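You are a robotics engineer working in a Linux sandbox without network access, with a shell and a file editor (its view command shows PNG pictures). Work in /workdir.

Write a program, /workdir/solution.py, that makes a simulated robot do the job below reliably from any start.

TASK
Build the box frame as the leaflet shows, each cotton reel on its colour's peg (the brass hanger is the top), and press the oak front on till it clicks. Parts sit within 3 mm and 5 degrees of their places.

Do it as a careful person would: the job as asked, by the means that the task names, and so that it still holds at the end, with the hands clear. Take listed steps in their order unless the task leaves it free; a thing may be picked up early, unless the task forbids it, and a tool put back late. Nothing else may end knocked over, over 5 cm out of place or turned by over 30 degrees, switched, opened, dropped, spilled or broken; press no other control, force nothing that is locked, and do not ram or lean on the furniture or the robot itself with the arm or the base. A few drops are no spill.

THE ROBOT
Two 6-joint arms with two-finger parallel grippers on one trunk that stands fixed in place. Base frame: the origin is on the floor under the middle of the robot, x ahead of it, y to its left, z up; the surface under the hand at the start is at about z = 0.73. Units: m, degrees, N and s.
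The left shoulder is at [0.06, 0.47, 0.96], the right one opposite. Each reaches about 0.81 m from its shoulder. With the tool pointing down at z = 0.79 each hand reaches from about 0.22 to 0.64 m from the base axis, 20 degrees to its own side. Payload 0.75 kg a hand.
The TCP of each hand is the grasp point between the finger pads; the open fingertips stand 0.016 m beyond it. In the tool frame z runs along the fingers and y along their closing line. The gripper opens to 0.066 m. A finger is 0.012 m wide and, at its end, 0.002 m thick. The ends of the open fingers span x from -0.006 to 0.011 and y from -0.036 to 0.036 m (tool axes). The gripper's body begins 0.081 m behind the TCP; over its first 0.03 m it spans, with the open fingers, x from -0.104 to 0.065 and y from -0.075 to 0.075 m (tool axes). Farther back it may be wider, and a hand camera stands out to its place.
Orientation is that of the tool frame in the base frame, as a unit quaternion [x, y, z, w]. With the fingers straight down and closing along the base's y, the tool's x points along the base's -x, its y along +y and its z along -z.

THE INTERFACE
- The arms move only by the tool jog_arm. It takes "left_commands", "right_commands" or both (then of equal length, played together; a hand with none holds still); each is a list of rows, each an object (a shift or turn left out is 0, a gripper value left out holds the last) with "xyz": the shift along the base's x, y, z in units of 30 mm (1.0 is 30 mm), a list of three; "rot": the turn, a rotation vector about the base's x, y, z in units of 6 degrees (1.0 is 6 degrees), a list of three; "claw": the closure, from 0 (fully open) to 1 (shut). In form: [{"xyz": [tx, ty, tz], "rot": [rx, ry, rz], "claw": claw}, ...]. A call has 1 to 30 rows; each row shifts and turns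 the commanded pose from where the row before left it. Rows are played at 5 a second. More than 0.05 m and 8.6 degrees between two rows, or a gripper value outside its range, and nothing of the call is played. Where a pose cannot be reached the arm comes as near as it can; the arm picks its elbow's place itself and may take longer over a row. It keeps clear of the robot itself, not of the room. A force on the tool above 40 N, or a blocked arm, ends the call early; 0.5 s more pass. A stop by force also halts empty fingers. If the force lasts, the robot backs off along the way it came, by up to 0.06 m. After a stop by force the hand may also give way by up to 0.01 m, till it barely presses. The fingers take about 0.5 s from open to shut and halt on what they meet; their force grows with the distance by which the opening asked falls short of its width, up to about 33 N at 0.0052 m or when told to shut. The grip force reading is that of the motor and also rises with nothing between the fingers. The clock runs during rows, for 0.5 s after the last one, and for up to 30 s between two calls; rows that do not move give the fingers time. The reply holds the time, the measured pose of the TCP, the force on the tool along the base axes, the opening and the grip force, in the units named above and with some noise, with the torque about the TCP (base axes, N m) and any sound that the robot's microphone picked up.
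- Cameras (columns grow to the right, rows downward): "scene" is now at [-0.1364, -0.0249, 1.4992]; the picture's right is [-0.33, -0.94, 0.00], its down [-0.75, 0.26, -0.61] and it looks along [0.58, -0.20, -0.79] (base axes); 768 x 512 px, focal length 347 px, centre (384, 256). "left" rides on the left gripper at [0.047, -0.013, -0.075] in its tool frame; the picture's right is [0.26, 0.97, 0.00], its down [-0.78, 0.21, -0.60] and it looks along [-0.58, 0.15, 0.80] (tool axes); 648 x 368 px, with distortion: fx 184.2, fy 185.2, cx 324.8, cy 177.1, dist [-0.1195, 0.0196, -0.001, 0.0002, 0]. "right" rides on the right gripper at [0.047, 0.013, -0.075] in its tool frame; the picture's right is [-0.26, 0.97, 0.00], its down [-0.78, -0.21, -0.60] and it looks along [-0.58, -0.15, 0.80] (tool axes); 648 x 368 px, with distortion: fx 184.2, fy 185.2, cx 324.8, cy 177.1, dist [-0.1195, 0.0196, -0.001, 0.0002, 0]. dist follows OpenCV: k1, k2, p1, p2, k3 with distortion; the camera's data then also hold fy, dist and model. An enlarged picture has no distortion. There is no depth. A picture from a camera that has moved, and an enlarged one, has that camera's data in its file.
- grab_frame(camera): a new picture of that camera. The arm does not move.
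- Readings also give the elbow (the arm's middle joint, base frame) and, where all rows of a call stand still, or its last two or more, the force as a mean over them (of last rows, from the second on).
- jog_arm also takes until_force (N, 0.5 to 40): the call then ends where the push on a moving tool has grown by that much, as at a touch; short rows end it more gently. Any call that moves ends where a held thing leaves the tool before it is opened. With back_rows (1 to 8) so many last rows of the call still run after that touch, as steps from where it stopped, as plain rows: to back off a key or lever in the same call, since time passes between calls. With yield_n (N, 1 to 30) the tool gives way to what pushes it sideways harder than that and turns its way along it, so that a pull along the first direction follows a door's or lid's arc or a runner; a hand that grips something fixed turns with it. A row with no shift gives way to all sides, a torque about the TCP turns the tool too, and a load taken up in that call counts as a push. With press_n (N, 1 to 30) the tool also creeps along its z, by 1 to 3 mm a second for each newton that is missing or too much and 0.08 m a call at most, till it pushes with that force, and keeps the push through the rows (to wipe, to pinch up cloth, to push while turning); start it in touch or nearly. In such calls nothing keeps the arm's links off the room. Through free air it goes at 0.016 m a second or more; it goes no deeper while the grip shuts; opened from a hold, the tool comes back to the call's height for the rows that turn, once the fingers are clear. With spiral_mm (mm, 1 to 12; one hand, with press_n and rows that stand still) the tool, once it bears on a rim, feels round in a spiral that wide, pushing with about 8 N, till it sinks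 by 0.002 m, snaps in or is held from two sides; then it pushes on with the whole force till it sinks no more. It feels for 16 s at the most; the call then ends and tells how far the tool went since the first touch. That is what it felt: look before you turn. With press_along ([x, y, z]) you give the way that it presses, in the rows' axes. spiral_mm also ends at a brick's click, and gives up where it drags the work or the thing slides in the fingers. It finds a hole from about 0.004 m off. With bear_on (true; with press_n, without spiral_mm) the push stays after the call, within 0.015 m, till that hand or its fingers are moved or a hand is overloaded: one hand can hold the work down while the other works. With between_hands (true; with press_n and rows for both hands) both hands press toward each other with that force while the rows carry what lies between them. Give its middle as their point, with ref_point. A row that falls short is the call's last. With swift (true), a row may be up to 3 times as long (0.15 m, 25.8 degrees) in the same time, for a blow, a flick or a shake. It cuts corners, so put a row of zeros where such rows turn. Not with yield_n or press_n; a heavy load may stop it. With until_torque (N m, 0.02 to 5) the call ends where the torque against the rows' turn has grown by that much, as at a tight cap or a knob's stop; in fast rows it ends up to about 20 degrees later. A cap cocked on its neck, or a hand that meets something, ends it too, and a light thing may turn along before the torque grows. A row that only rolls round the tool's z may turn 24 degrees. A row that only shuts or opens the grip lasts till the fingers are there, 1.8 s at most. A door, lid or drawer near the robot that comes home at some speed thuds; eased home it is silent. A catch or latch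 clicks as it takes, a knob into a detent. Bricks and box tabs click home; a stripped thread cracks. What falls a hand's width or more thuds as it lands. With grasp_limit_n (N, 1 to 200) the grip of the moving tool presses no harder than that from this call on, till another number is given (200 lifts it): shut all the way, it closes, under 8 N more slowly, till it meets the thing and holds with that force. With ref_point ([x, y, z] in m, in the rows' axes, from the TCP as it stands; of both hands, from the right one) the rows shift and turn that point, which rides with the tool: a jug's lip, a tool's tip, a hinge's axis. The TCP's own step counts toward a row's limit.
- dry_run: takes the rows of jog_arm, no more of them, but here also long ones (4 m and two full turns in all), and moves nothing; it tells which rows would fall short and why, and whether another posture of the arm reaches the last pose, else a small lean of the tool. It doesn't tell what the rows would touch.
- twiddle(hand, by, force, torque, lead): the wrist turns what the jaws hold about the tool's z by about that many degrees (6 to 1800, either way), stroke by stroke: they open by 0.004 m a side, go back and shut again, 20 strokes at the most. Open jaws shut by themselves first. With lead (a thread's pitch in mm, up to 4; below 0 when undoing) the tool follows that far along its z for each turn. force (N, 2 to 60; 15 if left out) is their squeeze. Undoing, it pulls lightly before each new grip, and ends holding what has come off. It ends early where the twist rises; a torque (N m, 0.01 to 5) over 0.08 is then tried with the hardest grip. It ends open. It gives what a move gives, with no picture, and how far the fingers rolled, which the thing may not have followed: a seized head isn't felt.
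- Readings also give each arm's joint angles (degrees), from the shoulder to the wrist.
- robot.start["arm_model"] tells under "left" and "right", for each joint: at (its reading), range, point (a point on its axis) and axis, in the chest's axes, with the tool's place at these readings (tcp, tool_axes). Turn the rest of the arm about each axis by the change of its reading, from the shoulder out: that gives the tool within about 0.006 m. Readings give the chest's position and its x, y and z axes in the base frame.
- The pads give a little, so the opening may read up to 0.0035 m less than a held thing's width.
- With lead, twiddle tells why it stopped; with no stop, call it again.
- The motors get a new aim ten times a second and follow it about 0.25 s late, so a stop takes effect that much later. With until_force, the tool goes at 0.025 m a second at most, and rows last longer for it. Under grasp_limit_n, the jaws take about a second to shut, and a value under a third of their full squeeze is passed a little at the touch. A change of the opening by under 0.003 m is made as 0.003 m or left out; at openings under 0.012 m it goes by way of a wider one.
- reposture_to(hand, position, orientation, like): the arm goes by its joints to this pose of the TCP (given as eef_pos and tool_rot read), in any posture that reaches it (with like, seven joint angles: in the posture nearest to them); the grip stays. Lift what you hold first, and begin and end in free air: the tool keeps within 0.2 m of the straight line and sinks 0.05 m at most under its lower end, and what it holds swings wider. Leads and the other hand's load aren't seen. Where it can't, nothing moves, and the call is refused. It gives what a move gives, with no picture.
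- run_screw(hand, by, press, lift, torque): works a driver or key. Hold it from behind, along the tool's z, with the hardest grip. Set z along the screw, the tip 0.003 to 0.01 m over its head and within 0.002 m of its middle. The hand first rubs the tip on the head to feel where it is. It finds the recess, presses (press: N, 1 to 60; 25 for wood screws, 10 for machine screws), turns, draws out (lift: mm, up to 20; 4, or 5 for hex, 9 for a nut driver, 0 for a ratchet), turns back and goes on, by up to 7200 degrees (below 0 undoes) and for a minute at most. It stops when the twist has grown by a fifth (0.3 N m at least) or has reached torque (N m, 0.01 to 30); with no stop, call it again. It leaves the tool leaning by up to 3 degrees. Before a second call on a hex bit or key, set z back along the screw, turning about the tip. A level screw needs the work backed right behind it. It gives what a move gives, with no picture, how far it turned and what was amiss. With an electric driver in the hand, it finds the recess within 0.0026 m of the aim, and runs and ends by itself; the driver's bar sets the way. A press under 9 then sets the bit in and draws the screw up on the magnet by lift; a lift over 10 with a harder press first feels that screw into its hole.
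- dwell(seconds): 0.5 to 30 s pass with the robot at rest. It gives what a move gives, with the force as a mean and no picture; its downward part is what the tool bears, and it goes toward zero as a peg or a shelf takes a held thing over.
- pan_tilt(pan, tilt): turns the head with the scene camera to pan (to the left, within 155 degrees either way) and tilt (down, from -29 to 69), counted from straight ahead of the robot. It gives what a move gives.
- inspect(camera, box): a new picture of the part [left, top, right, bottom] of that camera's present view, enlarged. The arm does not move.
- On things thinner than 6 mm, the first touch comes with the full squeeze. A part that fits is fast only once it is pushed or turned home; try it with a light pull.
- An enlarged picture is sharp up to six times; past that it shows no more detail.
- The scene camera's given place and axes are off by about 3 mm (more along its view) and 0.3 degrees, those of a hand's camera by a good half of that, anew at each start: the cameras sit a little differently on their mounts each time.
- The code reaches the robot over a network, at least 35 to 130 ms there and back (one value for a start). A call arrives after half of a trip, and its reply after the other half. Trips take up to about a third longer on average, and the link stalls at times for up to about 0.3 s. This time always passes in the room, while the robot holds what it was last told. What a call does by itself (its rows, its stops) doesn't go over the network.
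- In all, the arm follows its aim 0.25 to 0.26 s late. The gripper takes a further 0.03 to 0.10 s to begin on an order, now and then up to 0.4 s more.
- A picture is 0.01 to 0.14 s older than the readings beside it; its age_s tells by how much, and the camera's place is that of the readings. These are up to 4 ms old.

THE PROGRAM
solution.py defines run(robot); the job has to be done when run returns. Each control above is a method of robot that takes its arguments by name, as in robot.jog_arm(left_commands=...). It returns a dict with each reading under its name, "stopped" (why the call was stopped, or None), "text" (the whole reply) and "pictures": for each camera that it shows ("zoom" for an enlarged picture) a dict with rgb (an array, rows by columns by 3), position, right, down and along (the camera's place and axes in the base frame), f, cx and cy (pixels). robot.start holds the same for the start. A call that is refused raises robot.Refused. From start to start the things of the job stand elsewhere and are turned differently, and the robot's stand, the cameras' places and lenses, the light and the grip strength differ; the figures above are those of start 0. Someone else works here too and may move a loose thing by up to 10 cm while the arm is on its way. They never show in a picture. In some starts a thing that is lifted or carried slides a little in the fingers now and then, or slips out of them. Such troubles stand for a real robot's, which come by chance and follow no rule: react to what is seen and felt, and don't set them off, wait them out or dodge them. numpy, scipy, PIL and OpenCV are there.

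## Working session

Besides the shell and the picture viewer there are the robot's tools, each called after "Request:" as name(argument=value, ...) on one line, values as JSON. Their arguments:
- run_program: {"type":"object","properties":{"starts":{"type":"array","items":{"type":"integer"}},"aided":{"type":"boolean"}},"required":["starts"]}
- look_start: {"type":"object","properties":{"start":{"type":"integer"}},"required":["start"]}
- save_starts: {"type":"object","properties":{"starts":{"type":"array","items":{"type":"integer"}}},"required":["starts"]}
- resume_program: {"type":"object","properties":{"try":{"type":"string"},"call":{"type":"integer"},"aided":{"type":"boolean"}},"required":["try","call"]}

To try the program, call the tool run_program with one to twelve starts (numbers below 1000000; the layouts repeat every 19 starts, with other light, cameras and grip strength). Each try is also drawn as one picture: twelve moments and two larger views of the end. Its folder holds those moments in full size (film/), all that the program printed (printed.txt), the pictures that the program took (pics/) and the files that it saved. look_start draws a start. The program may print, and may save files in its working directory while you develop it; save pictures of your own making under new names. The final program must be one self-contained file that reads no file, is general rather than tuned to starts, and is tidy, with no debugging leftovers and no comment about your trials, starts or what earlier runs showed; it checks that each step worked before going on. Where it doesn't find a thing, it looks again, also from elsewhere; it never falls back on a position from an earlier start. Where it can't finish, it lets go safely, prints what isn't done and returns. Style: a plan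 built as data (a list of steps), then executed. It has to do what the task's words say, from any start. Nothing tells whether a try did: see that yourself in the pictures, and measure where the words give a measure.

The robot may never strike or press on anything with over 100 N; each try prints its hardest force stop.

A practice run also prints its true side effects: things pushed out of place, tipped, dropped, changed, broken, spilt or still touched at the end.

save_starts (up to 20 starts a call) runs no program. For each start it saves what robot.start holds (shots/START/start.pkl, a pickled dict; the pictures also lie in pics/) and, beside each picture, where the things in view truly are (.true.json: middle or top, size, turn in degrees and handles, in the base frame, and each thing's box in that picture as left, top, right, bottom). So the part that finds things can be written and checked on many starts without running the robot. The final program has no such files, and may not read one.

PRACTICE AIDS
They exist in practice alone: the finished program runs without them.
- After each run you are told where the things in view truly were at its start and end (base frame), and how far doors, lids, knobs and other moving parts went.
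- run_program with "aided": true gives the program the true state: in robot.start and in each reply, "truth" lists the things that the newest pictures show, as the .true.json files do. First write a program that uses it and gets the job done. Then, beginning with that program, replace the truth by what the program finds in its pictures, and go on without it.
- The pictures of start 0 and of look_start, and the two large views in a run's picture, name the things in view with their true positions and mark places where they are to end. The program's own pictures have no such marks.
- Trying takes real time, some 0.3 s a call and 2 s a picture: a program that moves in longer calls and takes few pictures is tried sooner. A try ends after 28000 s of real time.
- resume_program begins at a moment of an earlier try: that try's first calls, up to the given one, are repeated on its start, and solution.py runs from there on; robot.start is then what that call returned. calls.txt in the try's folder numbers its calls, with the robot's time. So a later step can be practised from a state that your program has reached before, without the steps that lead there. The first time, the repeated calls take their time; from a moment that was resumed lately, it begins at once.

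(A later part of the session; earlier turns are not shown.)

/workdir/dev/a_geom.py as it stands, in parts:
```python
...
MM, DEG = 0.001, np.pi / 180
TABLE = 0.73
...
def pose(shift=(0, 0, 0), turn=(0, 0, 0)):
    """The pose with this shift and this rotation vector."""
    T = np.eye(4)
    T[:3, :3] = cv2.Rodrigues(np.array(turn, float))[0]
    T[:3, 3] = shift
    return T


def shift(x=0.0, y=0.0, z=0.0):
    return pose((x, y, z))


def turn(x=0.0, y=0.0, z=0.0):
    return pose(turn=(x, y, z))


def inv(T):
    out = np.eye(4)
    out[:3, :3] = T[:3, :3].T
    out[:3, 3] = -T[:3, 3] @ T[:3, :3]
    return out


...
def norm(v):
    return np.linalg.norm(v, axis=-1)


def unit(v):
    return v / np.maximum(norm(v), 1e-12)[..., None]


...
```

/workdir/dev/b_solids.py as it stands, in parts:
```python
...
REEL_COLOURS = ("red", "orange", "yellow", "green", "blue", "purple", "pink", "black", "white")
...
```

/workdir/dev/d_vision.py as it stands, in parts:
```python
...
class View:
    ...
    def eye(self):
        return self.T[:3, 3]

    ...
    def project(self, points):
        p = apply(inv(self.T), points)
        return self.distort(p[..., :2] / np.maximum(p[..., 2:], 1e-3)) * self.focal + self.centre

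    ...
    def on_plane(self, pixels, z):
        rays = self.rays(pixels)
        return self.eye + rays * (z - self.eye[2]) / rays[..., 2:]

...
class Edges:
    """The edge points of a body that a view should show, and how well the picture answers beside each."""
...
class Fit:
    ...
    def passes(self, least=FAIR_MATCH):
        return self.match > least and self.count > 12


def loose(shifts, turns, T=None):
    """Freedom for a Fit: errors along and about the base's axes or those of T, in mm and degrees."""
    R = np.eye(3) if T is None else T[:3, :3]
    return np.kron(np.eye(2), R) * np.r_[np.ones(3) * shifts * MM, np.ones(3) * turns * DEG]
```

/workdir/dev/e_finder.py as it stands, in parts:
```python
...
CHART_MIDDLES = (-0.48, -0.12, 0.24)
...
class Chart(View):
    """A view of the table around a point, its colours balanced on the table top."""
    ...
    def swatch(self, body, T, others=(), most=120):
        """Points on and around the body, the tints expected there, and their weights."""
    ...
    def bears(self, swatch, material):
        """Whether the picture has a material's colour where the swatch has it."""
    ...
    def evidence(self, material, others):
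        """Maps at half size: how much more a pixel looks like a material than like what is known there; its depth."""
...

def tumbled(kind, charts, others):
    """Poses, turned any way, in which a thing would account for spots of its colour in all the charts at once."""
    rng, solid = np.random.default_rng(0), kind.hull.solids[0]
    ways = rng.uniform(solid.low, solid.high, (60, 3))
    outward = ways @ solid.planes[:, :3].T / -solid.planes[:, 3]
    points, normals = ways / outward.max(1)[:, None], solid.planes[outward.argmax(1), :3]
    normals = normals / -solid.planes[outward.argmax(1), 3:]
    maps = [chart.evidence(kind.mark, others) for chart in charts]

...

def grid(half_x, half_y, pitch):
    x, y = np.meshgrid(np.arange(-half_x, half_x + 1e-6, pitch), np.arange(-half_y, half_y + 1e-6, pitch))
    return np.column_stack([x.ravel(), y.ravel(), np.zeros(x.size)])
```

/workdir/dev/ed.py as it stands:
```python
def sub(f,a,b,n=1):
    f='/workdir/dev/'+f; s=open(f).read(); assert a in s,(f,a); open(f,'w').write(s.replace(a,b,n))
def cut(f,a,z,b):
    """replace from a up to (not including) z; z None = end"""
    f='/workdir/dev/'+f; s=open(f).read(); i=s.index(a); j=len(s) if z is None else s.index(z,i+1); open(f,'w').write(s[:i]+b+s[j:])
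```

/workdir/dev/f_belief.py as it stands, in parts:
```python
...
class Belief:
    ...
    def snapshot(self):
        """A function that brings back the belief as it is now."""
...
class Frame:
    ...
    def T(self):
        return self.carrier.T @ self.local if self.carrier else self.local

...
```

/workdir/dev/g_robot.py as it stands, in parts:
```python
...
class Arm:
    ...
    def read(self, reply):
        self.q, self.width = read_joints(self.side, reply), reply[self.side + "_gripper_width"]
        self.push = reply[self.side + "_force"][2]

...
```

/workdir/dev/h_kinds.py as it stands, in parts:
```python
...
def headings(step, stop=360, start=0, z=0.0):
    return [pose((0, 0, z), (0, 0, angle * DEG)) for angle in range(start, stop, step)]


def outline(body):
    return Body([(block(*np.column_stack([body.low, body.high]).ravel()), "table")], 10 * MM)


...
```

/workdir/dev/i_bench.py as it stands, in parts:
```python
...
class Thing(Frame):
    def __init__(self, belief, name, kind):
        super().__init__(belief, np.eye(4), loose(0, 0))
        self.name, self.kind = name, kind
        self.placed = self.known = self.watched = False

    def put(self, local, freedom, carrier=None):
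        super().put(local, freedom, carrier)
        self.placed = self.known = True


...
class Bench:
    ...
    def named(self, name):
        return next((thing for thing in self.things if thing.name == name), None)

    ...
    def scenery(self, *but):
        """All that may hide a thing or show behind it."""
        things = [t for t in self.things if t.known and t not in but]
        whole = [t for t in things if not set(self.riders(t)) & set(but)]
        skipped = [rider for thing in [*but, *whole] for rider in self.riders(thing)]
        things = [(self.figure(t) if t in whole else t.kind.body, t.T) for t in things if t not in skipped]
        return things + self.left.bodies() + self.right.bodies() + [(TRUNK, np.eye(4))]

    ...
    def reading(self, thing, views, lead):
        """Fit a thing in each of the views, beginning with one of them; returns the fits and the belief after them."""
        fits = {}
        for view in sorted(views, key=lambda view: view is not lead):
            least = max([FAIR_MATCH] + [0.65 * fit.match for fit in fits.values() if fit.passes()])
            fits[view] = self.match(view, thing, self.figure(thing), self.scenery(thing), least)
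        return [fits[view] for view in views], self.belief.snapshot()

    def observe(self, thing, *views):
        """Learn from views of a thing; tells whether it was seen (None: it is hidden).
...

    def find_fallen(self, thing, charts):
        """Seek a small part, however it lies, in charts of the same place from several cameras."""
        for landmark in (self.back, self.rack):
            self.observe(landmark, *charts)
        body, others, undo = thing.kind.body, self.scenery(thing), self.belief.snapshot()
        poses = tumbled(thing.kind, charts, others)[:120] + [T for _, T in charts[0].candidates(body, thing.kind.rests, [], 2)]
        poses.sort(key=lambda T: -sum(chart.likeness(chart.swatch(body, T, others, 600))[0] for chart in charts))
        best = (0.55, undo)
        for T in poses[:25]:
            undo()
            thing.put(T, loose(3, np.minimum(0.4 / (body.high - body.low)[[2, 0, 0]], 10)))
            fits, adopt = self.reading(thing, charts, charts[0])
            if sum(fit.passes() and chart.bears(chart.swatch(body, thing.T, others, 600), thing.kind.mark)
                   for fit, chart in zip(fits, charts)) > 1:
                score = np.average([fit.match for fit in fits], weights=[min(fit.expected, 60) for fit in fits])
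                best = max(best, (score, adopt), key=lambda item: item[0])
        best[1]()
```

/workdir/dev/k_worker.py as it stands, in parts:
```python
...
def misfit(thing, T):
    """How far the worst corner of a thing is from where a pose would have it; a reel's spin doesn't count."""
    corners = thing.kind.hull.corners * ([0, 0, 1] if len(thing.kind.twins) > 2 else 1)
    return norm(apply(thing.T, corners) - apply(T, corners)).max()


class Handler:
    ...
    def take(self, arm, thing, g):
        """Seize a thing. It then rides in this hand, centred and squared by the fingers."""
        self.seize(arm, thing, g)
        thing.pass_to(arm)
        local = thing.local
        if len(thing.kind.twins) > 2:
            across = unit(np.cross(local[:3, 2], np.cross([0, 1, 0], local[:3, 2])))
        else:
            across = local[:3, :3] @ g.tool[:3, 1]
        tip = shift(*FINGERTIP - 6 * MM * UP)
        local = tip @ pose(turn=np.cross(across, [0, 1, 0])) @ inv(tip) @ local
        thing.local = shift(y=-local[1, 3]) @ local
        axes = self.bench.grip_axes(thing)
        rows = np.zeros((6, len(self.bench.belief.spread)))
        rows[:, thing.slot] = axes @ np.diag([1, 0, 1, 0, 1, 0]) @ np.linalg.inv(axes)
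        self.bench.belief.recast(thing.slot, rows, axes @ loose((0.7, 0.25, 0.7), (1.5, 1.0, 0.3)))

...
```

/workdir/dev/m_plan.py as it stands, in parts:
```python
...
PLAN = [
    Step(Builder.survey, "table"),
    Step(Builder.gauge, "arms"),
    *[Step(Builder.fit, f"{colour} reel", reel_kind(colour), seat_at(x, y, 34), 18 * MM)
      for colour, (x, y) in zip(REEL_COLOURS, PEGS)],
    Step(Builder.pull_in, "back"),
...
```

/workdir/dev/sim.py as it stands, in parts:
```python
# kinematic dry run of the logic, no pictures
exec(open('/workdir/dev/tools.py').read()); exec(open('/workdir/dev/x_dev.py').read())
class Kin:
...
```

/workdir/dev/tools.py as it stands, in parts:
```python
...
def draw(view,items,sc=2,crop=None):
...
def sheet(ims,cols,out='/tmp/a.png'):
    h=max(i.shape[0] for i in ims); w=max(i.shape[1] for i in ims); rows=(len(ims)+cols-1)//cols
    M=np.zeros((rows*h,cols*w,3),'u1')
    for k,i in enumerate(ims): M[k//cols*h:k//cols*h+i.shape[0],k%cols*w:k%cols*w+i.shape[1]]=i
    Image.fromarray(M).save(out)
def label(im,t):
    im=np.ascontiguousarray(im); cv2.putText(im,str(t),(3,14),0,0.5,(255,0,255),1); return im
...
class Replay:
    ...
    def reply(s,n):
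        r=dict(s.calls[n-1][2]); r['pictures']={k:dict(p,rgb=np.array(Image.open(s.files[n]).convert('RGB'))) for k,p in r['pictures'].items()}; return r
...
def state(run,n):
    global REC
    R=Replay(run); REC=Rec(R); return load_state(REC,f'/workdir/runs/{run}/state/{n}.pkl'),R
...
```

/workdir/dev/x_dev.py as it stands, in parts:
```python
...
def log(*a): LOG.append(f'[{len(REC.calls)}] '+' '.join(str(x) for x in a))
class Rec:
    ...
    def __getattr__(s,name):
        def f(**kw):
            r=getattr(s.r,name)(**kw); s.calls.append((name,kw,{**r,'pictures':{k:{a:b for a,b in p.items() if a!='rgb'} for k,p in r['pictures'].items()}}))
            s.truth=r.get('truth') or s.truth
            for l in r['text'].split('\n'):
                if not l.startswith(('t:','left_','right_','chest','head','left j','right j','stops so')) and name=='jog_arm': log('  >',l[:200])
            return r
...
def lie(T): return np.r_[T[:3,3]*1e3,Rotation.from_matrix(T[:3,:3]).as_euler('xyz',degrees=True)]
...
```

```bash
cd /workdir && cat dev/par.py | head -30; cat > /tmp/s0.py <<'EOF'
exec(open('/workdir/dev/tools.py').read()); exec(open('/workdir/dev/x_dev.py').read()); DRAW=False
import re
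def samples():
    out=[]
    for d in sorted(glob.glob('/workdir/runs/032_*')):
        run=os.path.basename(d); R=Replay(run)
        for m in re.finditer(r'\[(\d+)\] SAMPLE (\d) (.*)',open(d+'/log.txt').read()):
            n,k,name=int(m[1]),int(m[2]),m[3]
            out.append((run,n,k,name))
    return out
def truths(R,n,m):
    t={}
    for c in R.calls[n:n+m]:
        for i,x in enumerate(c[2].get('truth') or []): t[(x['name'],tuple(np.round(x['centre'],3)))]=x
    return list(t.values())
def load_sample(s):
    run,n,k,name=s; w,R=state(run,f'{n}d'); b=w.bench; t=b.named(name)
    cams={'scene':b.head,'left':b.left.camera,'right':b.right.camera}
    y0=min(CHART_MIDDLES,key=lambda y:abs(y-t.T[1,3])); ys=[y0] if k else CHART_MIDDLES
    charts={y:[Chart(R.reply(j)['pictures']['zoom'],cams[R.calls[j-1][1]['camera']],np.array([.45,y,TABLE])) for j in range(n+1+3*i,n+4+3*i)] for i,y in enumerate(ys)}
    return w,b,t,charts,truths(R,n,3*len(ys))
EOF
cat > /tmp/s1.py <<'EOF'
exec(open('/tmp/s0.py').read())
S=samples()
for i,s in enumerate(S):
    if s[2]: continue
    w,b,t,charts,tr=load_sample(s)
    key=s[3].split()[-1] if 'reel' not in s[3] else s[3].split()[0]
    c=[x for x in tr if key in x['name'] and ('reel' in s[3] or all(norm(np.array(x['centre'])-o.T[:3,3])>.008 for o in b.things if o.known))]
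    print(i,s,lie(t.T)[:3],[(x['name'],x['centre'],x['yaw'],x['tilt']) for x in c])
print(tr[0])
EOF
python /tmp/s1.py
```

```text
# parametric shapes for measuring
def back_parts(P):
    g=lambda k:P[k]
    parts=[(slabs((122,107,0),(122,107,g('bz'))),'board'),
      (slabs((g('px'),g('px')-15,g('bz')),(g('px'),g('px')-15,g('pz')-g('pc')),(g('px')-g('pc'),g('px')-15-g('pc'),g('pz'))),'felt')]
    parts+=[(p,'beech') for p in moulding(100,85,[(g('ri'),g('bz')),(g('ri'),g('rz')-g('c1z')),(g('ri')+g('c1'),g('rz')),(g('ro')-g('c2'),g('rz')),(g('ro'),g('rz')-g('c2z')),(g('ro'),g('bz'))])]
    parts+=[(lathe([(g('pr'),g('pz')),(g('pr'),g('ph')-g('pt')),(g('pr2'),g('ph'))],i*g('dx'),j*g('dy'),16),'beech') for i in(-1,0,1) for j in (-1,0,1)]
    parts.append((lathe([(g('hr'),0),(g('hr'),g('hz'))],0,g('hy'),16)+block(-g('hw'),g('hw'),106,107,0,g('hz')),'brass'))
    return millimetres(parts)
BACK0=dict(bz=8,px=94.5,pz=18,pc=1.0,ri=3.55,ro=7.8,rz=17.2,c1=1.5,c1z=1.0,c2=0.3,c2z=0.6,pr=2.95,pr2=1.7,ph=36,pt=2.2,dx=65,dy=55,hr=14,hy=122.7,hz=1.2,hw=22.3)
def finger_parts(P,sg):
    g=lambda k:P[k]
    pts=[(x,sg*y,z) for x,y,z in [(g('x0'),0,16),(g('x1'),0,16),(g('x0'),g('t0'),16),(g('x1'),g('t0'),16),(g('X0'),g('i'),-40),(g('X1'),g('i'),-40),(g('X2'),g('t1'),-40),(g('X3'),g('t1'),-40)]]
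    return millimetres([(pts,'robot')])
FING0=dict(x0=-3,x1=3,t0=2,X0=-24,X1=24,t1=22,X2=-20,X3=20,i=0)
def plate(outline,t):
    return [(p[0],s*(t/2-(p[2] if len(p)>2 else 0)),p[1]) for p in outline for s in (-1,1)]
def mir(o): return [(-p[0],)+tuple(p[1:]) for p in o]
def strip_parts(P):
    g=lambda k:P[k]; H=g('H')/2; t=g('t'); B=g('B')/2; L=g('L')/2; s=g('s'); w=g('w'); fx=g('fx'); fz=g('fz')
    if g('up'):
        zs=H-g('d')
        bar=[(B,zs),(B,-H+g('ez')),(B-g('ex'),-H,g('cy'))]; mid=[(s-w,zs),(s-w,H-fz),(s-w-fx,H)]; out=[(s+w,zs),(s+w,H-fz),(s+w+fx,H),(B,H),(B,zs)]
    else:
        zs=-H+g('d')
        bar=[(B,zs),(B,H)]; mid=[(s-w,zs),(s-w,-H+fz),(s-w-fx,-H,g('cy'))]; out=[(s+w,zs),(s+w,-H+fz),(s+w+fx,-H,g('cy')),(B-g('ex'),-H,g('cy')),(B,-H+fz),(B,zs)]
    O=[bar+mir(bar),mid+mir(mid),out,mir(out)]
    if g('tab'): tab=[(B,H),(L,H),(L,H-g('tab')),(B,H-g('tab'))]; O+=[tab,mir(tab)]
    return millimetres([(plate(o,t),P['mat']) for o in O])
LL0=dict(mat='paint',up=1,H=42,t=8,B=206,L=206,s=32.5,w=3,fx=1.5,fz=3,d=12,ez=3,ex=1,cy=1.5,tab=0)
0 ('032_start104', 124, 0, 'green reel') [ 444.2 -408.9  832.2] [('green cotton reel', [0.392, -0.4, 0.744], -127.0, 180)]
2 ('032_start104', 260, 0, 'black reel') [494.  -26.7 846.8] []
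4 ('032_start104', 422, 0, 'left lining') [510.5 -24.8 812.4] [('short lining strip', [0.51, -0.027, 0.761], -88.0, 0)]
6 ('032_start104', 462, 0, 'upper long divider') [410.3 -60.  816.9] [('long divider', [0.409, -0.065, 0.772], 2.0, 4)]
8 ('032_start20', 46, 0, 'red reel') [ 533.1 -173.   838.9] [('red cotton reel', [0.52, -0.216, 0.744], -151.0, 180)]
10 ('032_start20', 290, 0, 'white reel') [ 375.9 -114.1  782.5] []
12 ('032_start20', 321, 0, 'top lining') [445.9  16.6 950.1] [('long lining strip', [0.494, -0.016, 0.764], -178.0, 92)]
14 ('032_start20', 352, 0, 'left short divider') [ 396.3  293.1 1011.2] [('short divider', [0.39, 0.281, 0.997], -22.0, 48)]
16 ('032_start21', 76, 0, 'orange reel') [425.9 -75.4 799.3] [('orange cotton reel', [0.435, -0.085, 0.764], 90.0, 0)]
18 ('032_start21', 273, 0, 'black reel') [535.4 -77.5 833.5] []
20 ('032_start21', 613, 0, 'lower long divider') [506.1 195.9 864.9] [('long divider', [0.504, 0.195, 0.76], 22.0, 0)]
22 ('032_start21', 642, 0, 'right short divider') [521.5 365.3 796.9] [('long divider', [0.504, 0.195, 0.76], 22.0, 0), ('short divider', [0.521, 0.367, 0.752], -5.0, 12)]
24 ('032_start22', 234, 0, 'black reel') [459.5 -46.5 785. ] []
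26 ('032_start22', 417, 0, 'right lining') [ 411.2 -142.3  806. ] [('short lining strip', [0.408, -0.149, 0.761], 179.0, 0)]
28 ('032_start22', 455, 0, 'lower long divider') [383.9 -41.9 798.3] [('long divider', [0.381, -0.049, 0.766], 89.0, 0)]
30 ('032_start27', 88, 0, 'orange reel') [ 498.1 -150.7  809.7] [('orange cotton reel', [0.533, -0.145, 0.762], 112.0, 90)]
32 ('032_start27', 320, 0, 'white reel') [ 447.2 -100.6  847. ] []
34 ('032_start27', 430, 0, 'left lining') [586.9 -81.8 807.7] [('short lining strip', [0.588, -0.082, 0.761], 97.0, 0)]
36 ('032_start27', 509, 0, 'left short divider') [520.2 -90.  803.3] [('short divider', [0.515, -0.09, 0.78], 92.0, 10)]
38 ('032_start31', 216, 0, 'pink reel') [ 356.4 -328.9  829.9] [('pink cotton reel', [0.338, -0.31, 0.742], -117.0, 90)]
40 ('032_start31', 245, 0, 'black reel') [ 460.8 -191.7  842.1] []
42 ('032_start31', 396, 0, 'left lining') [510.4 -66.2 807.4] [('short lining strip', [0.508, -0.068, 0.761], -82.0, 0)]
44 ('032_start31', 428, 0, 'upper long divider') [539.9 263.7 826.1] [('long divider', [0.537, 0.264, 0.752], -10.0, 0)]
46 ('032_start32', 138, 0, 'green reel') [427.5 -67.7 786.6] [('green cotton reel', [0.426, -0.069, 0.764], 4.0, 0)]
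48 ('032_start32', 256, 0, 'black reel') [ 377.4 -127.4  799.8] []
50 ('032_start32', 353, 0, 'bottom lining') [ 340.5 -130.4  784.3] [('long lining strip', [0.338, -0.13, 0.761], 87.0, 0)]
52 ('032_start32', 388, 0, 'lower long divider') [310.7 273.5 986.9] [('long divider', [0.315, 0.267, 0.978], 14.0, 43)]
54 ('032_start34', 79, 0, 'orange reel') [ 309.6 -370.5  814.1] [('orange cotton reel', [0.311, -0.374, 0.744], -90.0, 0)]
56 ('032_start34', 257, 0, 'black reel') [378.7 -68.8 789.9] []
58 ('032_start34', 386, 0, 'left lining') [364.6 161.4 845.9] [('short lining strip', [0.347, 0.138, 0.748], -44.0, 90)]
60 ('032_start34', 415, 0, 'right short divider') [435.4 268.1 850.2] [('short divider', [0.424, 0.227, 0.756], -5.0, 7)]
62 ('032_start36', 158, 0, 'blue reel') [ 456.9 -177.8  790.7] [('blue cotton reel', [0.461, -0.18, 0.764], 147.0, 0)]
64 ('032_start36', 235, 0, 'black reel') [ 364.6 -411.4  800.6] []
66 ('032_start36', 498, 0, 'lower long divider') [337.8 -91.  940.4] [('long divider', [0.312, -0.089, 0.732], -101.0, 90), ('short divider', [0.501, 0.253, 0.752], -4.0, 0)]
68 ('032_start36', 525, 0, 'right short divider') [491.9 253.4 809.2] [('long divider', [0.312, -0.089, 0.732], -101.0, 90), ('short divider', [0.498, 0.256, 0.752], -4.0, 12)]
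70 ('032_start38', 44, 0, 'red reel') [ 395.1 -544.5  833.7] [('red cotton reel', [0.439, -0.622, 0.742], 39.0, 90)]
72 ('032_start38', 234, 0, 'black reel') [ 300.6 -352.5  780.1] []
74 ('032_start38', 318, 0, 'bottom lining') [432.6 101.9 814.5] [('long lining strip', [0.43, 0.106, 0.757], -4.0, 0)]
76 ('032_start38', 346, 0, 'upper long divider') [407.6 -22.2 870.4] [('long divider', [0.415, -0.015, 0.757], 56.0, 64)]
{'name': 'box frame back', 'centre': [0.356, -0.126, 0.749], 'size': [0.244, 0.243, 0.038], 'yaw': -94.0, 'tilt': 0, 'foot_top_z': [0.73, 0.768]}
```

```bash
cd /workdir && cat > /tmp/s2.py <<'EOF'
exec(open('/tmp/s0.py').read())
S=samples(); ims=[]
for i in map(int,sys.argv[1:]):
    w,b,t,charts,tr=load_sample(S[i+1]); y,c1=list(charts.items())[0]
    w,b,t,charts,tr=load_sample(S[i])
    for c in charts[y]+[c1[1 if y>0 else 2]]:
        ims.append(label(cv2.resize(np.clip(c.rgb,0,255).astype('u1'),(480,300),interpolation=cv2.INTER_AREA),f'{i} {t.name} {c.rgb.shape}'))
sheet(ims,4)
EOF
python /tmp/s2.py 2 12 58 76
```

```text
(no output)
```

View /tmp/a.png

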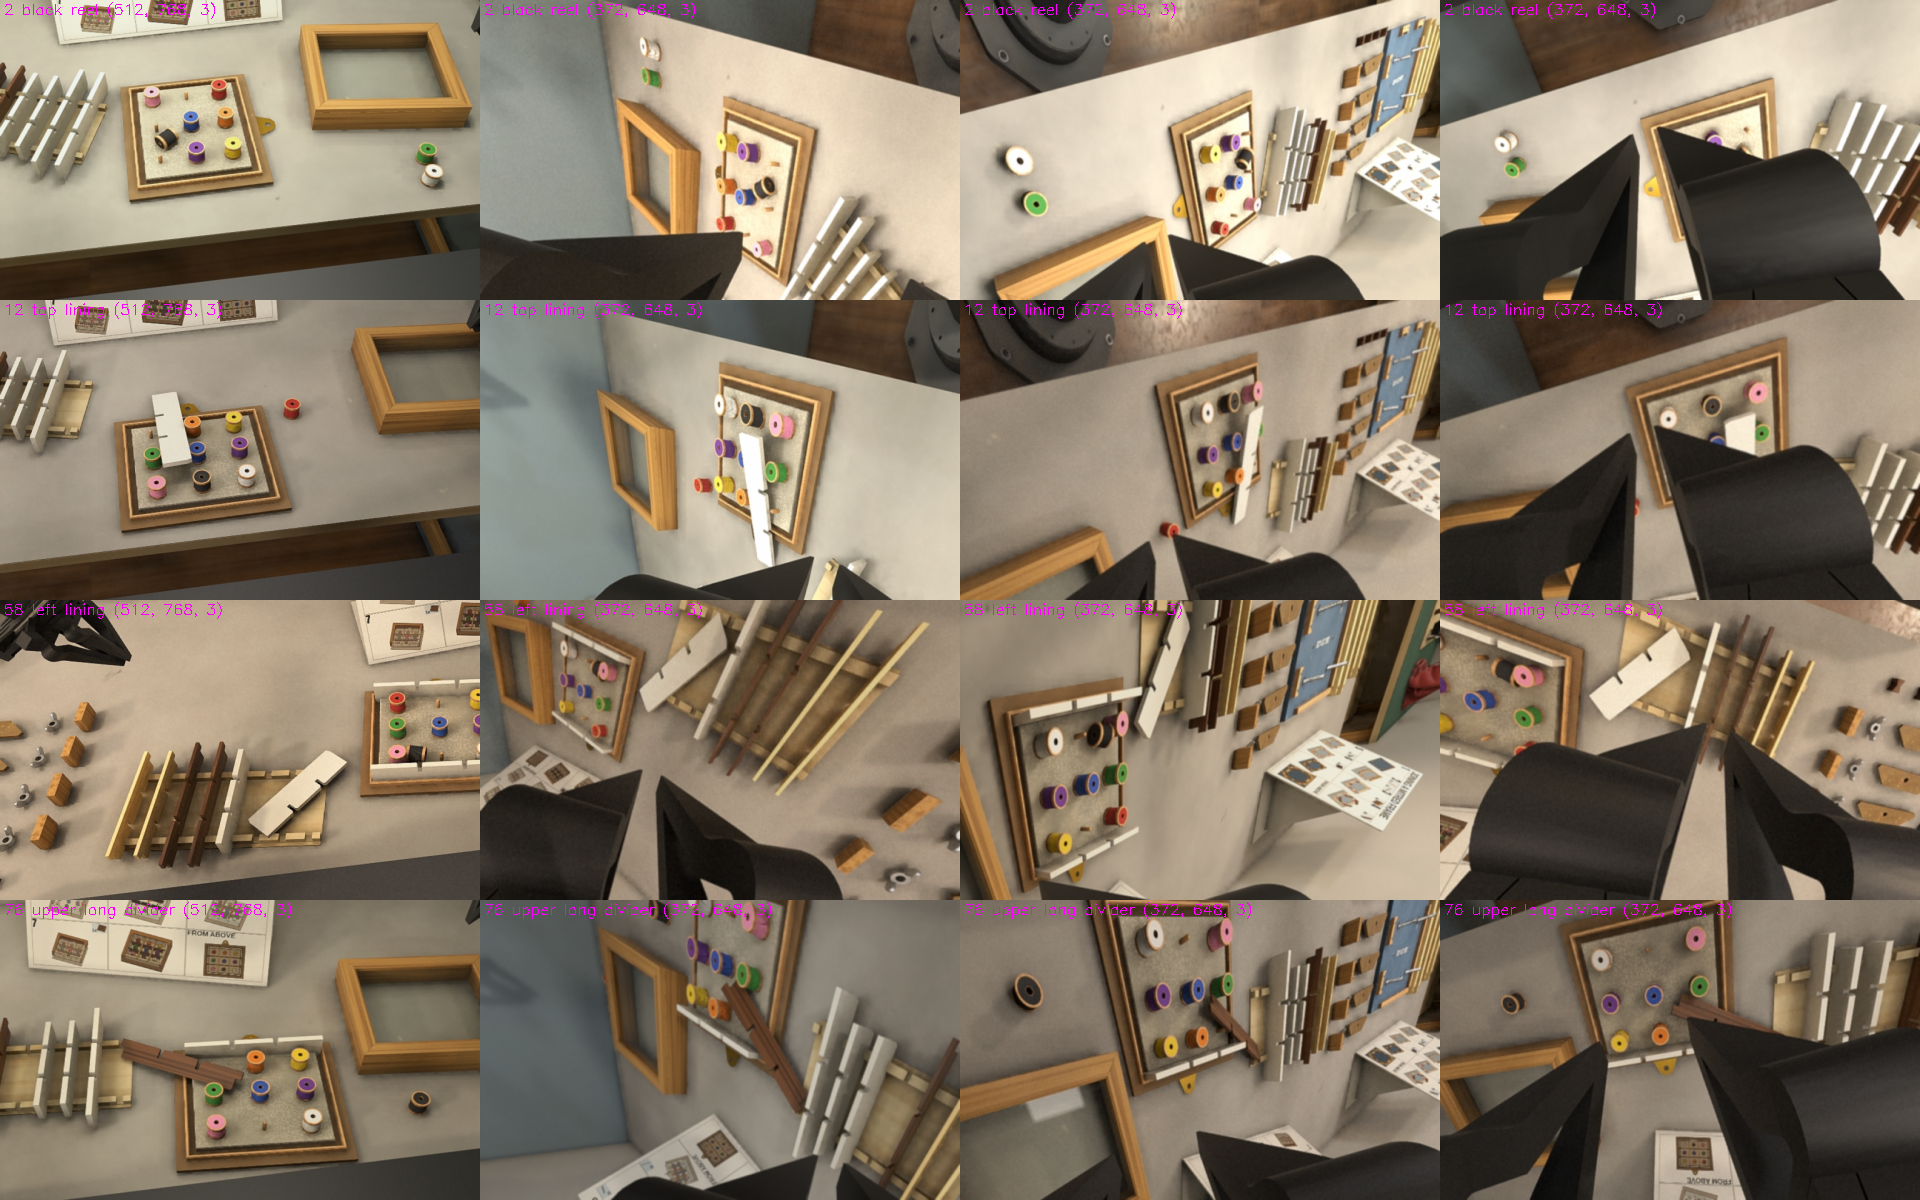

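```bash
cd /workdir && cat >> /tmp/s0.py <<'EOF'
def target(s,b,t,tr):
    key=s[3].split()[-1] if 'reel' not in s[3] else s[3].split()[0]
    c=[x for x in tr if key in x['name'] and ('reel' in s[3] or all(norm(np.array(x['centre'])-o.T[:3,3])>.008 for o in b.things if o.known))]
    return min(c,key=lambda x:norm(np.array(x['centre'])[:2]-t.T[:2,3])) if c else None
SKIP=(14,52,40)
EOF
cat > /tmp/s3.py <<'EOF'
exec(open('/tmp/s0.py').read())
cv2.setNumThreads(1)
S=samples()
def job(i):
    s=S[i]; w,b,t,charts,tr=load_sample(s); x=target(s,b,t,tr); t0=time.time()
    y=min(charts,key=lambda y:abs(y-t.T[1,3])); b.find_fallen(t,charts[y])
    tilt=np.arccos(t.T[2,2])/DEG
    ims=[]
    for c in charts[y]:
        c.T=c.camera.T; e=Edges(c,t.kind.body,t.T,b.scenery(t),4); m=c.project(t.T[:3,3]); r=60 if 'reel' in t.name else 110
        im=draw(c,[e.at] if t.known else [],1); im=cv2.getRectSubPix(im,(2*r,2*r),tuple(map(float,m))); ims.append(label(cv2.resize(im,(160,160)),i))
    return f"{i} {t.name} {t.known} {lie(t.T)} tilt {tilt:.0f} "+(f"ERR {(t.T[:3,3]-x['centre'])*1e3} true {x['yaw']} {x['tilt']}" if x else '')+f' {time.time()-t0:.0f}s',np.hstack(ims)
from multiprocessing import Pool
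ids=list(map(int,sys.argv[1:])) or [i for i in range(0,len(S),2) if i not in SKIP]
ims=[]
with Pool(2) as p:
    for r,im in p.imap(job,ids): print(r,flush=True); ims.append(im)
sheet(ims,4)
EOF
OMP_NUM_THREADS=1 OPENBLAS_NUM_THREADS=1 timeout 570 python /tmp/s3.py
```

```text
0 green reel True [ 393.  -398.2  744.    -0.2   -0.5  -35.6] tilt 1 ERR [ 1.   1.8 -0. ] true -127.0 180 15s
2 black reel False [494.1 -26.9 846.8   2.9   0.2  95. ] tilt 3  16s
4 left lining False [510.7 -24.7 812.4   0.1   0.  -88.2] tilt 0 ERR [ 0.7  2.3 51.4] true -88.0 0 34s
6 upper long divider False [410.4 -60.  816.9  -0.6   0.6   1.5] tilt 1 ERR [ 1.4  5.  44.9] true 2.0 4 25s
8 red reel True [ 520.3 -215.   743.1   -0.5   -0.4   24.4] tilt 1 ERR [ 0.3  1.  -0.9] true -151.0 180 15s
10 white reel True [ 376.6 -115.2  764.2    0.7   -0.   -38.8] tilt 1  17s
12 top lining True [ 493.3  -15.3  763.6   92.3  -16.4 -178.3] tilt 92 ERR [-0.7  0.7 -0.4] true -178.0 92 27s
16 orange reel True [437.9 -81.8 764.3  -0.1  -0.2 -43.8] tilt 0 ERR [2.9 3.2 0.3] true 90.0 0 23s
18 black reel False [535.5 -77.5 833.5  -0.1  -0.5  46. ] tilt 1  20s
20 lower long divider False [506.  196.1 864.9   2.1  -8.7  22.9] tilt 9 ERR [  2.    1.1 104.9] true 22.0 0 23s
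22 right short divider True [527.7 369.  749.8   1.7  -0.7 175.7] tilt 2 ERR [ 6.7  2.  -2.2] true -5.0 12 21s
24 black reel False [ 459.6  -46.5  785.     0.3   -0.2 -134.8] tilt 0  16s
26 right lining True [ 422.1 -149.9  760.2 -169.2   -0.5  178.7] tilt 169 ERR [14.1 -0.9 -0.8] true 179.0 0 33s
28 lower long divider False [384.  -42.  798.2   0.6  -0.3  89.9] tilt 1 ERR [ 3.   7.  32.2] true 89.0 0 25s
30 orange reel True [ 533.9 -144.1  761.2  -91.1  -78.8  111.5] tilt 90 ERR [ 0.9  0.9 -0.8] true 112.0 90 24s
32 white reel False [ 447.4 -100.7  847.    -1.2   -1.   167.4] tilt 2  16s
34 left lining False [587.1 -81.9 807.5   0.1  -0.3  96.2] tilt 0 ERR [-0.9  0.1 46.5] true 97.0 0 33s
36 left short divider False [520.5 -90.1 803.2  -0.   -0.1  96.7] tilt 0 ERR [ 5.5 -0.1 23.2] true 92.0 10 32s
38 pink reel True [ 339.3 -307.4  742.1   89.2   33.4 -117.6] tilt 89 ERR [1.3 2.6 0.1] true -117.0 90 16s
42 left lining False [510.4 -66.  807.5  -0.1  -0.2 -81.8] tilt 0 ERR [ 2.4  2.  46.5] true -82.0 0 31s
44 upper long divider True [539.3 266.  751.8  -1.4  -0.4 170.2] tilt 1 ERR [ 2.3  2.  -0.2] true -10.0 0 25s
46 green reel True [429.3 -67.6 764.1  -0.1  -0.1 -38.6] tilt 0 ERR [3.3 1.4 0.1] true 4.0 0 17s
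48 black reel True [ 394.9 -122.1  761.9   89.8   10.6   29.6] tilt 90  18s
50 bottom lining True [ 342.9 -129.   761.2  178.    -0.2   87.3] tilt 178 ERR [4.9 1.  0.2] true 87.0 0 28s
54 orange reel True [ 312.5 -368.8  744.    -0.1    1.3   92.3] tilt 1 ERR [1.5 5.2 0. ] true -90.0 0 14s
56 black reel True [386.8 -31.  761.4 -87.9 -53.2 162.9] tilt 89  21s
58 left lining True [349.2 142.5 747.8  90.3   0.2 -43.8] tilt 90 ERR [ 2.2  4.5 -0.2] true -44.0 90 34s
60 right short divider True [424.6 232.8 755.    1.6  -7.7 176.1] tilt 8 ERR [ 0.6  5.8 -1. ] true -5.0 7 29s
62 blue reel False [ 457.  -177.9  790.5    0.1   -0.3   -7.1] tilt 0 ERR [-4.   2.1 26.5] true 147.0 0 16s
64 black reel True [ 363.4 -411.6  744.    -0.8   -0.7   -0.1] tilt 1  16s
66 lower long divider True [ 306.6  -89.1  732.3   85.7    0.1 -101. ] tilt 86 ERR [-5.4 -0.1  0.3] true -101.0 90 22s
68 right short divider True [490.5 219.  752.3  -1.5  -0.2 177.1] tilt 2 ERR [ -7.5 -37.    0.3] true -4.0 12 22s
70 red reel True [ 435.9 -625.8  739.5  -88.1  -63.8 -143. ] tilt 89 ERR [-3.1 -3.8 -2.5] true 39.0 90 15s
72 black reel True [ 300.1 -350.5  743.5   -1.5    0.2    3.5] tilt 2  16s
74 bottom lining True [418.5 108.2 757.   11.1   0.5  -3.7] tilt 11 ERR [-11.5   2.2   0. ] true -4.0 0 27s
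76 upper long divider True [416.4 -18.6 756.6  62.3   8.1  55.5] tilt 63 ERR [ 1.4 -3.6 -0.4] true 56.0 64 28s
```

View /tmp/a.png

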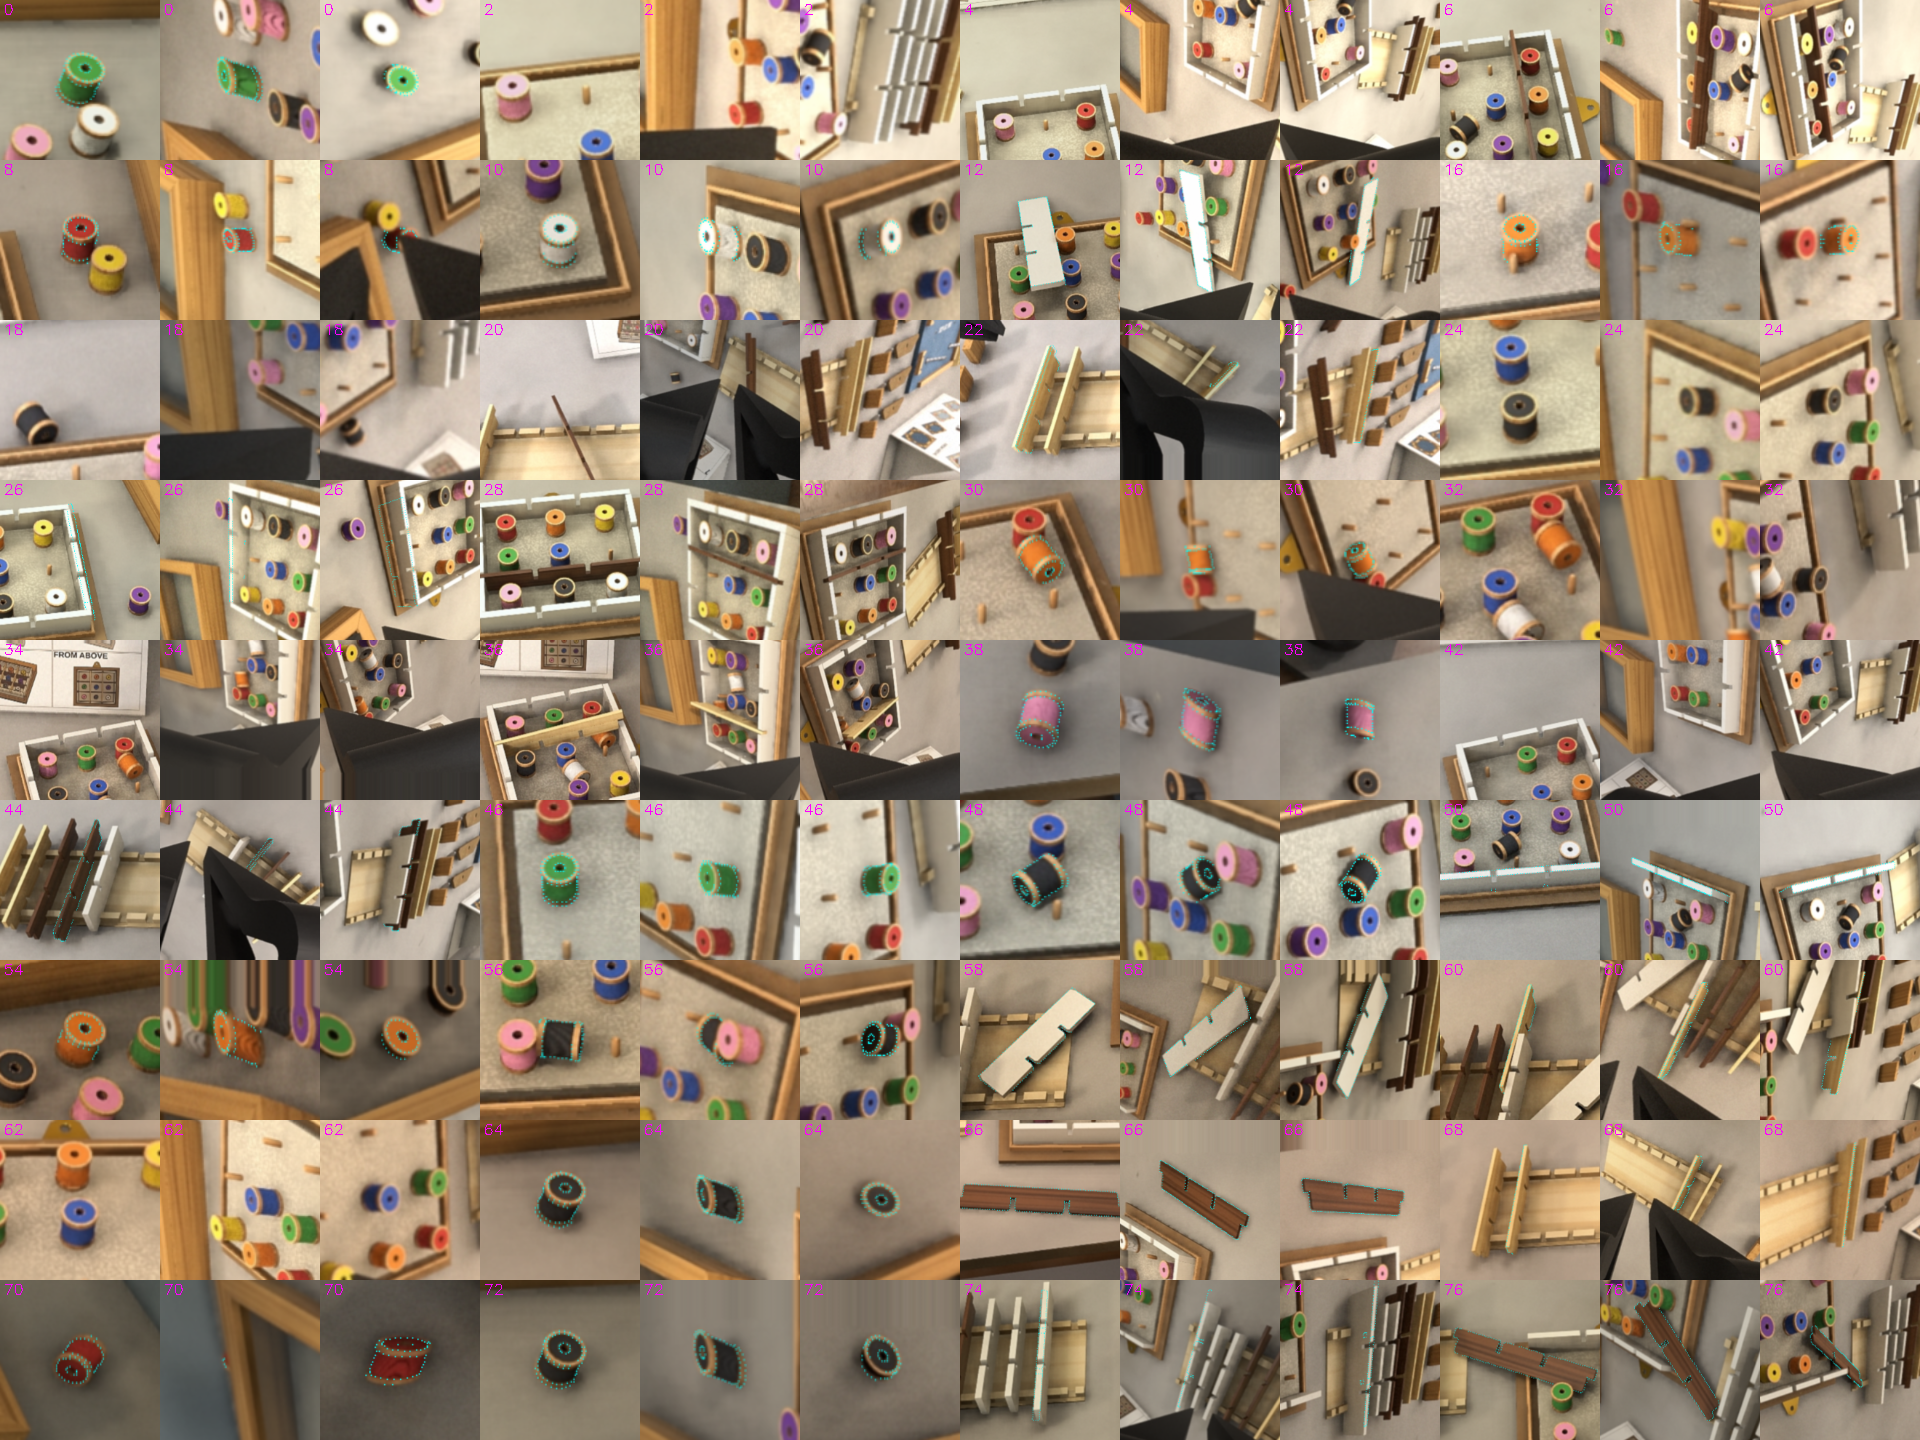

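```bash
cd /workdir && cp -r dev /tmp/dev_bak3 && python - <<'EOF'
exec(open('/workdir/dev/ed.py').read())
cut('e_finder.py','def tumbled','def grid','''def tumbled(kind, charts, others, count):
    """Poses, turned any way, in which a thing would account for spots of its colour in all the charts at once."""
    rng, solid = np.random.default_rng(0), kind.hull.solids[0]
    ways = rng.uniform(solid.low, solid.high, (60, 3))
    outward = ways @ solid.planes[:, :3].T / -solid.planes[:, 3]
    points, faces = ways / outward.max(1)[:, None], solid.planes[outward.argmax(1)]
    maps = [chart.evidence(kind.mark, others) for chart in charts]

    def score(guesses, blur):
        R = Rotation.from_euler("xyz", guesses[:, 3:]).inv().as_matrix()
        spots, normals, scores = guesses[:, None, :3] + points @ R, faces[:, :3] / -faces[:, 3:] @ R, []
        for chart, (gain, depth) in zip(charts, maps):
            at = np.float32(np.clip(chart.project(spots) / 2 - 0.25, -9, 9999))
            shown = norm(chart.eye - spots) < cv2.remap(depth, at, None, cv2.INTER_NEAREST) + 2 * MM
            area = np.maximum((normals * unit(chart.eye - spots)).sum(2), 0) * shown * (spots[..., 2] > TABLE - MM)
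            scores.append((area * cv2.remap(cv2.GaussianBlur(gain, (0, 0), blur), at, None, cv2.INTER_LINEAR)).sum(1))
        return np.sum(scores, 0) - 0.7 * np.max(scores, 0)

    guesses = []
    for chart, (gain, _) in zip(charts, maps):
        chance = np.maximum(cv2.GaussianBlur(gain, (0, 0), 3), 0.01).astype(float) ** 2
        v, u = np.unravel_index(rng.choice(gain.size, 200000, p=chance.ravel() / chance.sum()), gain.shape)
        middles = chart.on_plane(2 * np.column_stack([u, v]), TABLE + rng.uniform(0.003, 0.075, (len(u), 1)))
        middles = np.vstack([chart.middle, middles[np.abs(middles - chart.middle).max(1) < 0.22][:6000]])
        turns = rng.normal(size=middles.shape) * [0.3, 0.15, 9] + rng.integers(4, size=middles.shape) * [np.pi / 2, 0, 0]
        guesses += list(np.hstack([middles, turns]))
    guesses = np.array(guesses)
    guesses = guesses[np.argsort(-score(guesses, 3))]
    cells = np.rint(guesses[:, [0, 1, 3]] / [0.03, 0.03, np.pi / 2])
    guesses = guesses[np.sort(np.unique(cells, axis=0, return_index=True)[1])[:120]]
    jitter = np.r_[5 * MM * np.ones(3), np.minimum(0.015 / (solid.high - solid.low)[[2, 0, 0]], 0.4)]
    for share in np.geomspace(1, 0.15, 30):
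        tries = guesses[:, None] + share * jitter * rng.normal(size=(len(guesses), 20, 6)) * np.linspace(0, 1, 20)[:, None]
        guesses = tries[np.arange(len(tries)), score(tries.reshape(-1, 6), 0.5 + 2 * share).reshape(-1, 20).argmax(1)]
    found = []
    for guess in guesses[np.argsort(-score(guesses, 1))]:
        if all(norm(guess[:3] - T[:3, 3]) > 12 * MM for T in found):
            found.append(pose(guess[:3], Rotation.from_euler("xyz", guess[3:]).as_rotvec()))
    return found[:count]


''')
cut('i_bench.py','    def find_fallen',None,'''    def find_fallen(self, thing, charts, hints=()):
        """Seek a small part, however it lies, in charts of the same place from several cameras."""
        for landmark in (self.back, self.rack):
            self.observe(landmark, *charts)
        body, others, undo = thing.kind.body, self.scenery(thing), self.belief.snapshot()
        freedom = loose(3, np.minimum(0.4 / (body.high - body.low)[[2, 0, 0]], 10))
        groups = [[shift(z=-drop) @ thing.T for drop in np.arange(0, thing.T[2, 3] - TABLE, 6 * MM)], hints]
        for T in tumbled(thing.kind, charts, others, 6):
            groups.append([shift(*T[:3, 3]) @ slant for slant in SLANTS] if thing.is_reel else [T, T @ turn(x=np.pi)])

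        def likeness(T):
            return sum(chart.likeness(chart.swatch(body, T, others, 600))[0] for chart in charts)

        best = (0.55, undo)
        for T in [T for group in groups for T in sorted(group, key=likeness)[-2:]]:
            undo()
            thing.put(T, freedom)
            fits, adopt = self.reading(thing, charts, charts[0])
            score = np.average([fit.match for fit in fits], weights=[np.clip(fit.expected, 1, 60) for fit in fits])
            ok = sum(fit.passes() and chart.bears(chart.swatch(body, thing.T, others, 600), thing.kind.mark)
                   for fit, chart in zip(fits, charts))
            DBG.append((T, thing.T, [(round(f.match,2),round(f.count)) for f in fits], score, likeness(thing.T), ok))
            if ok > 1:
                best = max(best, (score, adopt), key=lambda item: item[0])
        best[1]()
''')
sub('i_bench.py','''        self.name, self.kind = name, kind
''','''        self.name, self.kind, self.is_reel = name, kind, kind.mark in REEL_COLOURS
''')
sub('h_kinds.py','''def outline(body):''','''SLANTS = [np.eye(4)] + [heading @ turn(x=tilt * DEG) for tilt, step in ((45, 60), (70, 45), (90, 40)) for heading in headings(step)]


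def outline(body):''')
sub('k_worker.py','if len(thing.kind.twins) > 2 else 1','if thing.is_reel else 1')
sub('k_worker.py','if len(thing.kind.twins) > 2:','if thing.is_reel:')
EOF
cat > /tmp/s3.py <<'EOF'
exec(open('/tmp/s0.py').read())
cv2.setNumThreads(1)
S=samples(); DBG=[]
def job(i):
    s=S[i]; w,b,t,charts,tr=load_sample(s); x=target(s,b,t,tr); t0=time.time(); DBG.clear()
    for o in b.things: o.is_reel='reel' in o.name
    seat=[p.seat for p in PLAN if p.name==t.name][0]
    y=min(charts,key=lambda y:abs(y-t.T[1,3]))
    for c in charts[y]: c.middle=np.r_[t.T[:2,3],TABLE]
    b.find_fallen(t,charts[y],[b.back.T@seat])
    tilt=np.arccos(t.T[2,2])/DEG
    ims=[]
    for c in charts[y]:
        c.T=c.camera.T; e=Edges(c,t.kind.body,t.T,b.scenery(t),4); m=c.project(t.T[:3,3]); r=60 if 'reel' in t.name else 110
        im=draw(c,[e.at] if t.known else [],1); im=cv2.getRectSubPix(im,(2*r,2*r),tuple(map(float,m))); ims.append(label(cv2.resize(im,(160,160)),i))
    pickle.dump((DBG,x,t.name),open(f'/tmp/dbg{i}.pkl','wb'))
    return f"{i} {t.name} {t.known} {lie(t.T)} tilt {tilt:.0f} "+(f"ERR {(t.T[:3,3]-x['centre'])*1e3} true {x['yaw']} {x['tilt']}" if x else '')+f' {time.time()-t0:.0f}s',np.hstack(ims)
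from multiprocessing import Pool
ids=list(map(int,sys.argv[1:])) or [i for i in range(0,len(S),2) if i not in SKIP]
ims=[]
with Pool(2) as p:
    for r,im in p.imap(job,ids): print(re.sub(' +',' ',r),flush=True); ims.append(im)
sheet(ims,4)
EOF
OMP_NUM_THREADS=1 OPENBLAS_NUM_THREADS=1 timeout 570 python /tmp/s3.py
```

```text
multiprocessing.pool.RemoteTraceback: 
"""
Traceback (most recent call last):
  File "/tmp/s3.py", line 10, in job
    b.find_fallen(t,charts[y],[b.back.T@seat])
    ~~~~~~~~~~~~~^^^^^^^^^^^^^^^^^^^^^^^^^^^^^
TypeError: ff() takes 3 positional arguments but 4 were given
"""

The above exception was the direct cause of the following exception:

Traceback (most recent call last):
  File "/tmp/s3.py", line 22, in <module>
    for r,im in p.imap(job,ids): print(re.sub(' +',' ',r),flush=True); ims.append(im)
                ~~~~~~^^^^^^^^^
TypeError: ff() takes 3 positional arguments but 4 were given
```

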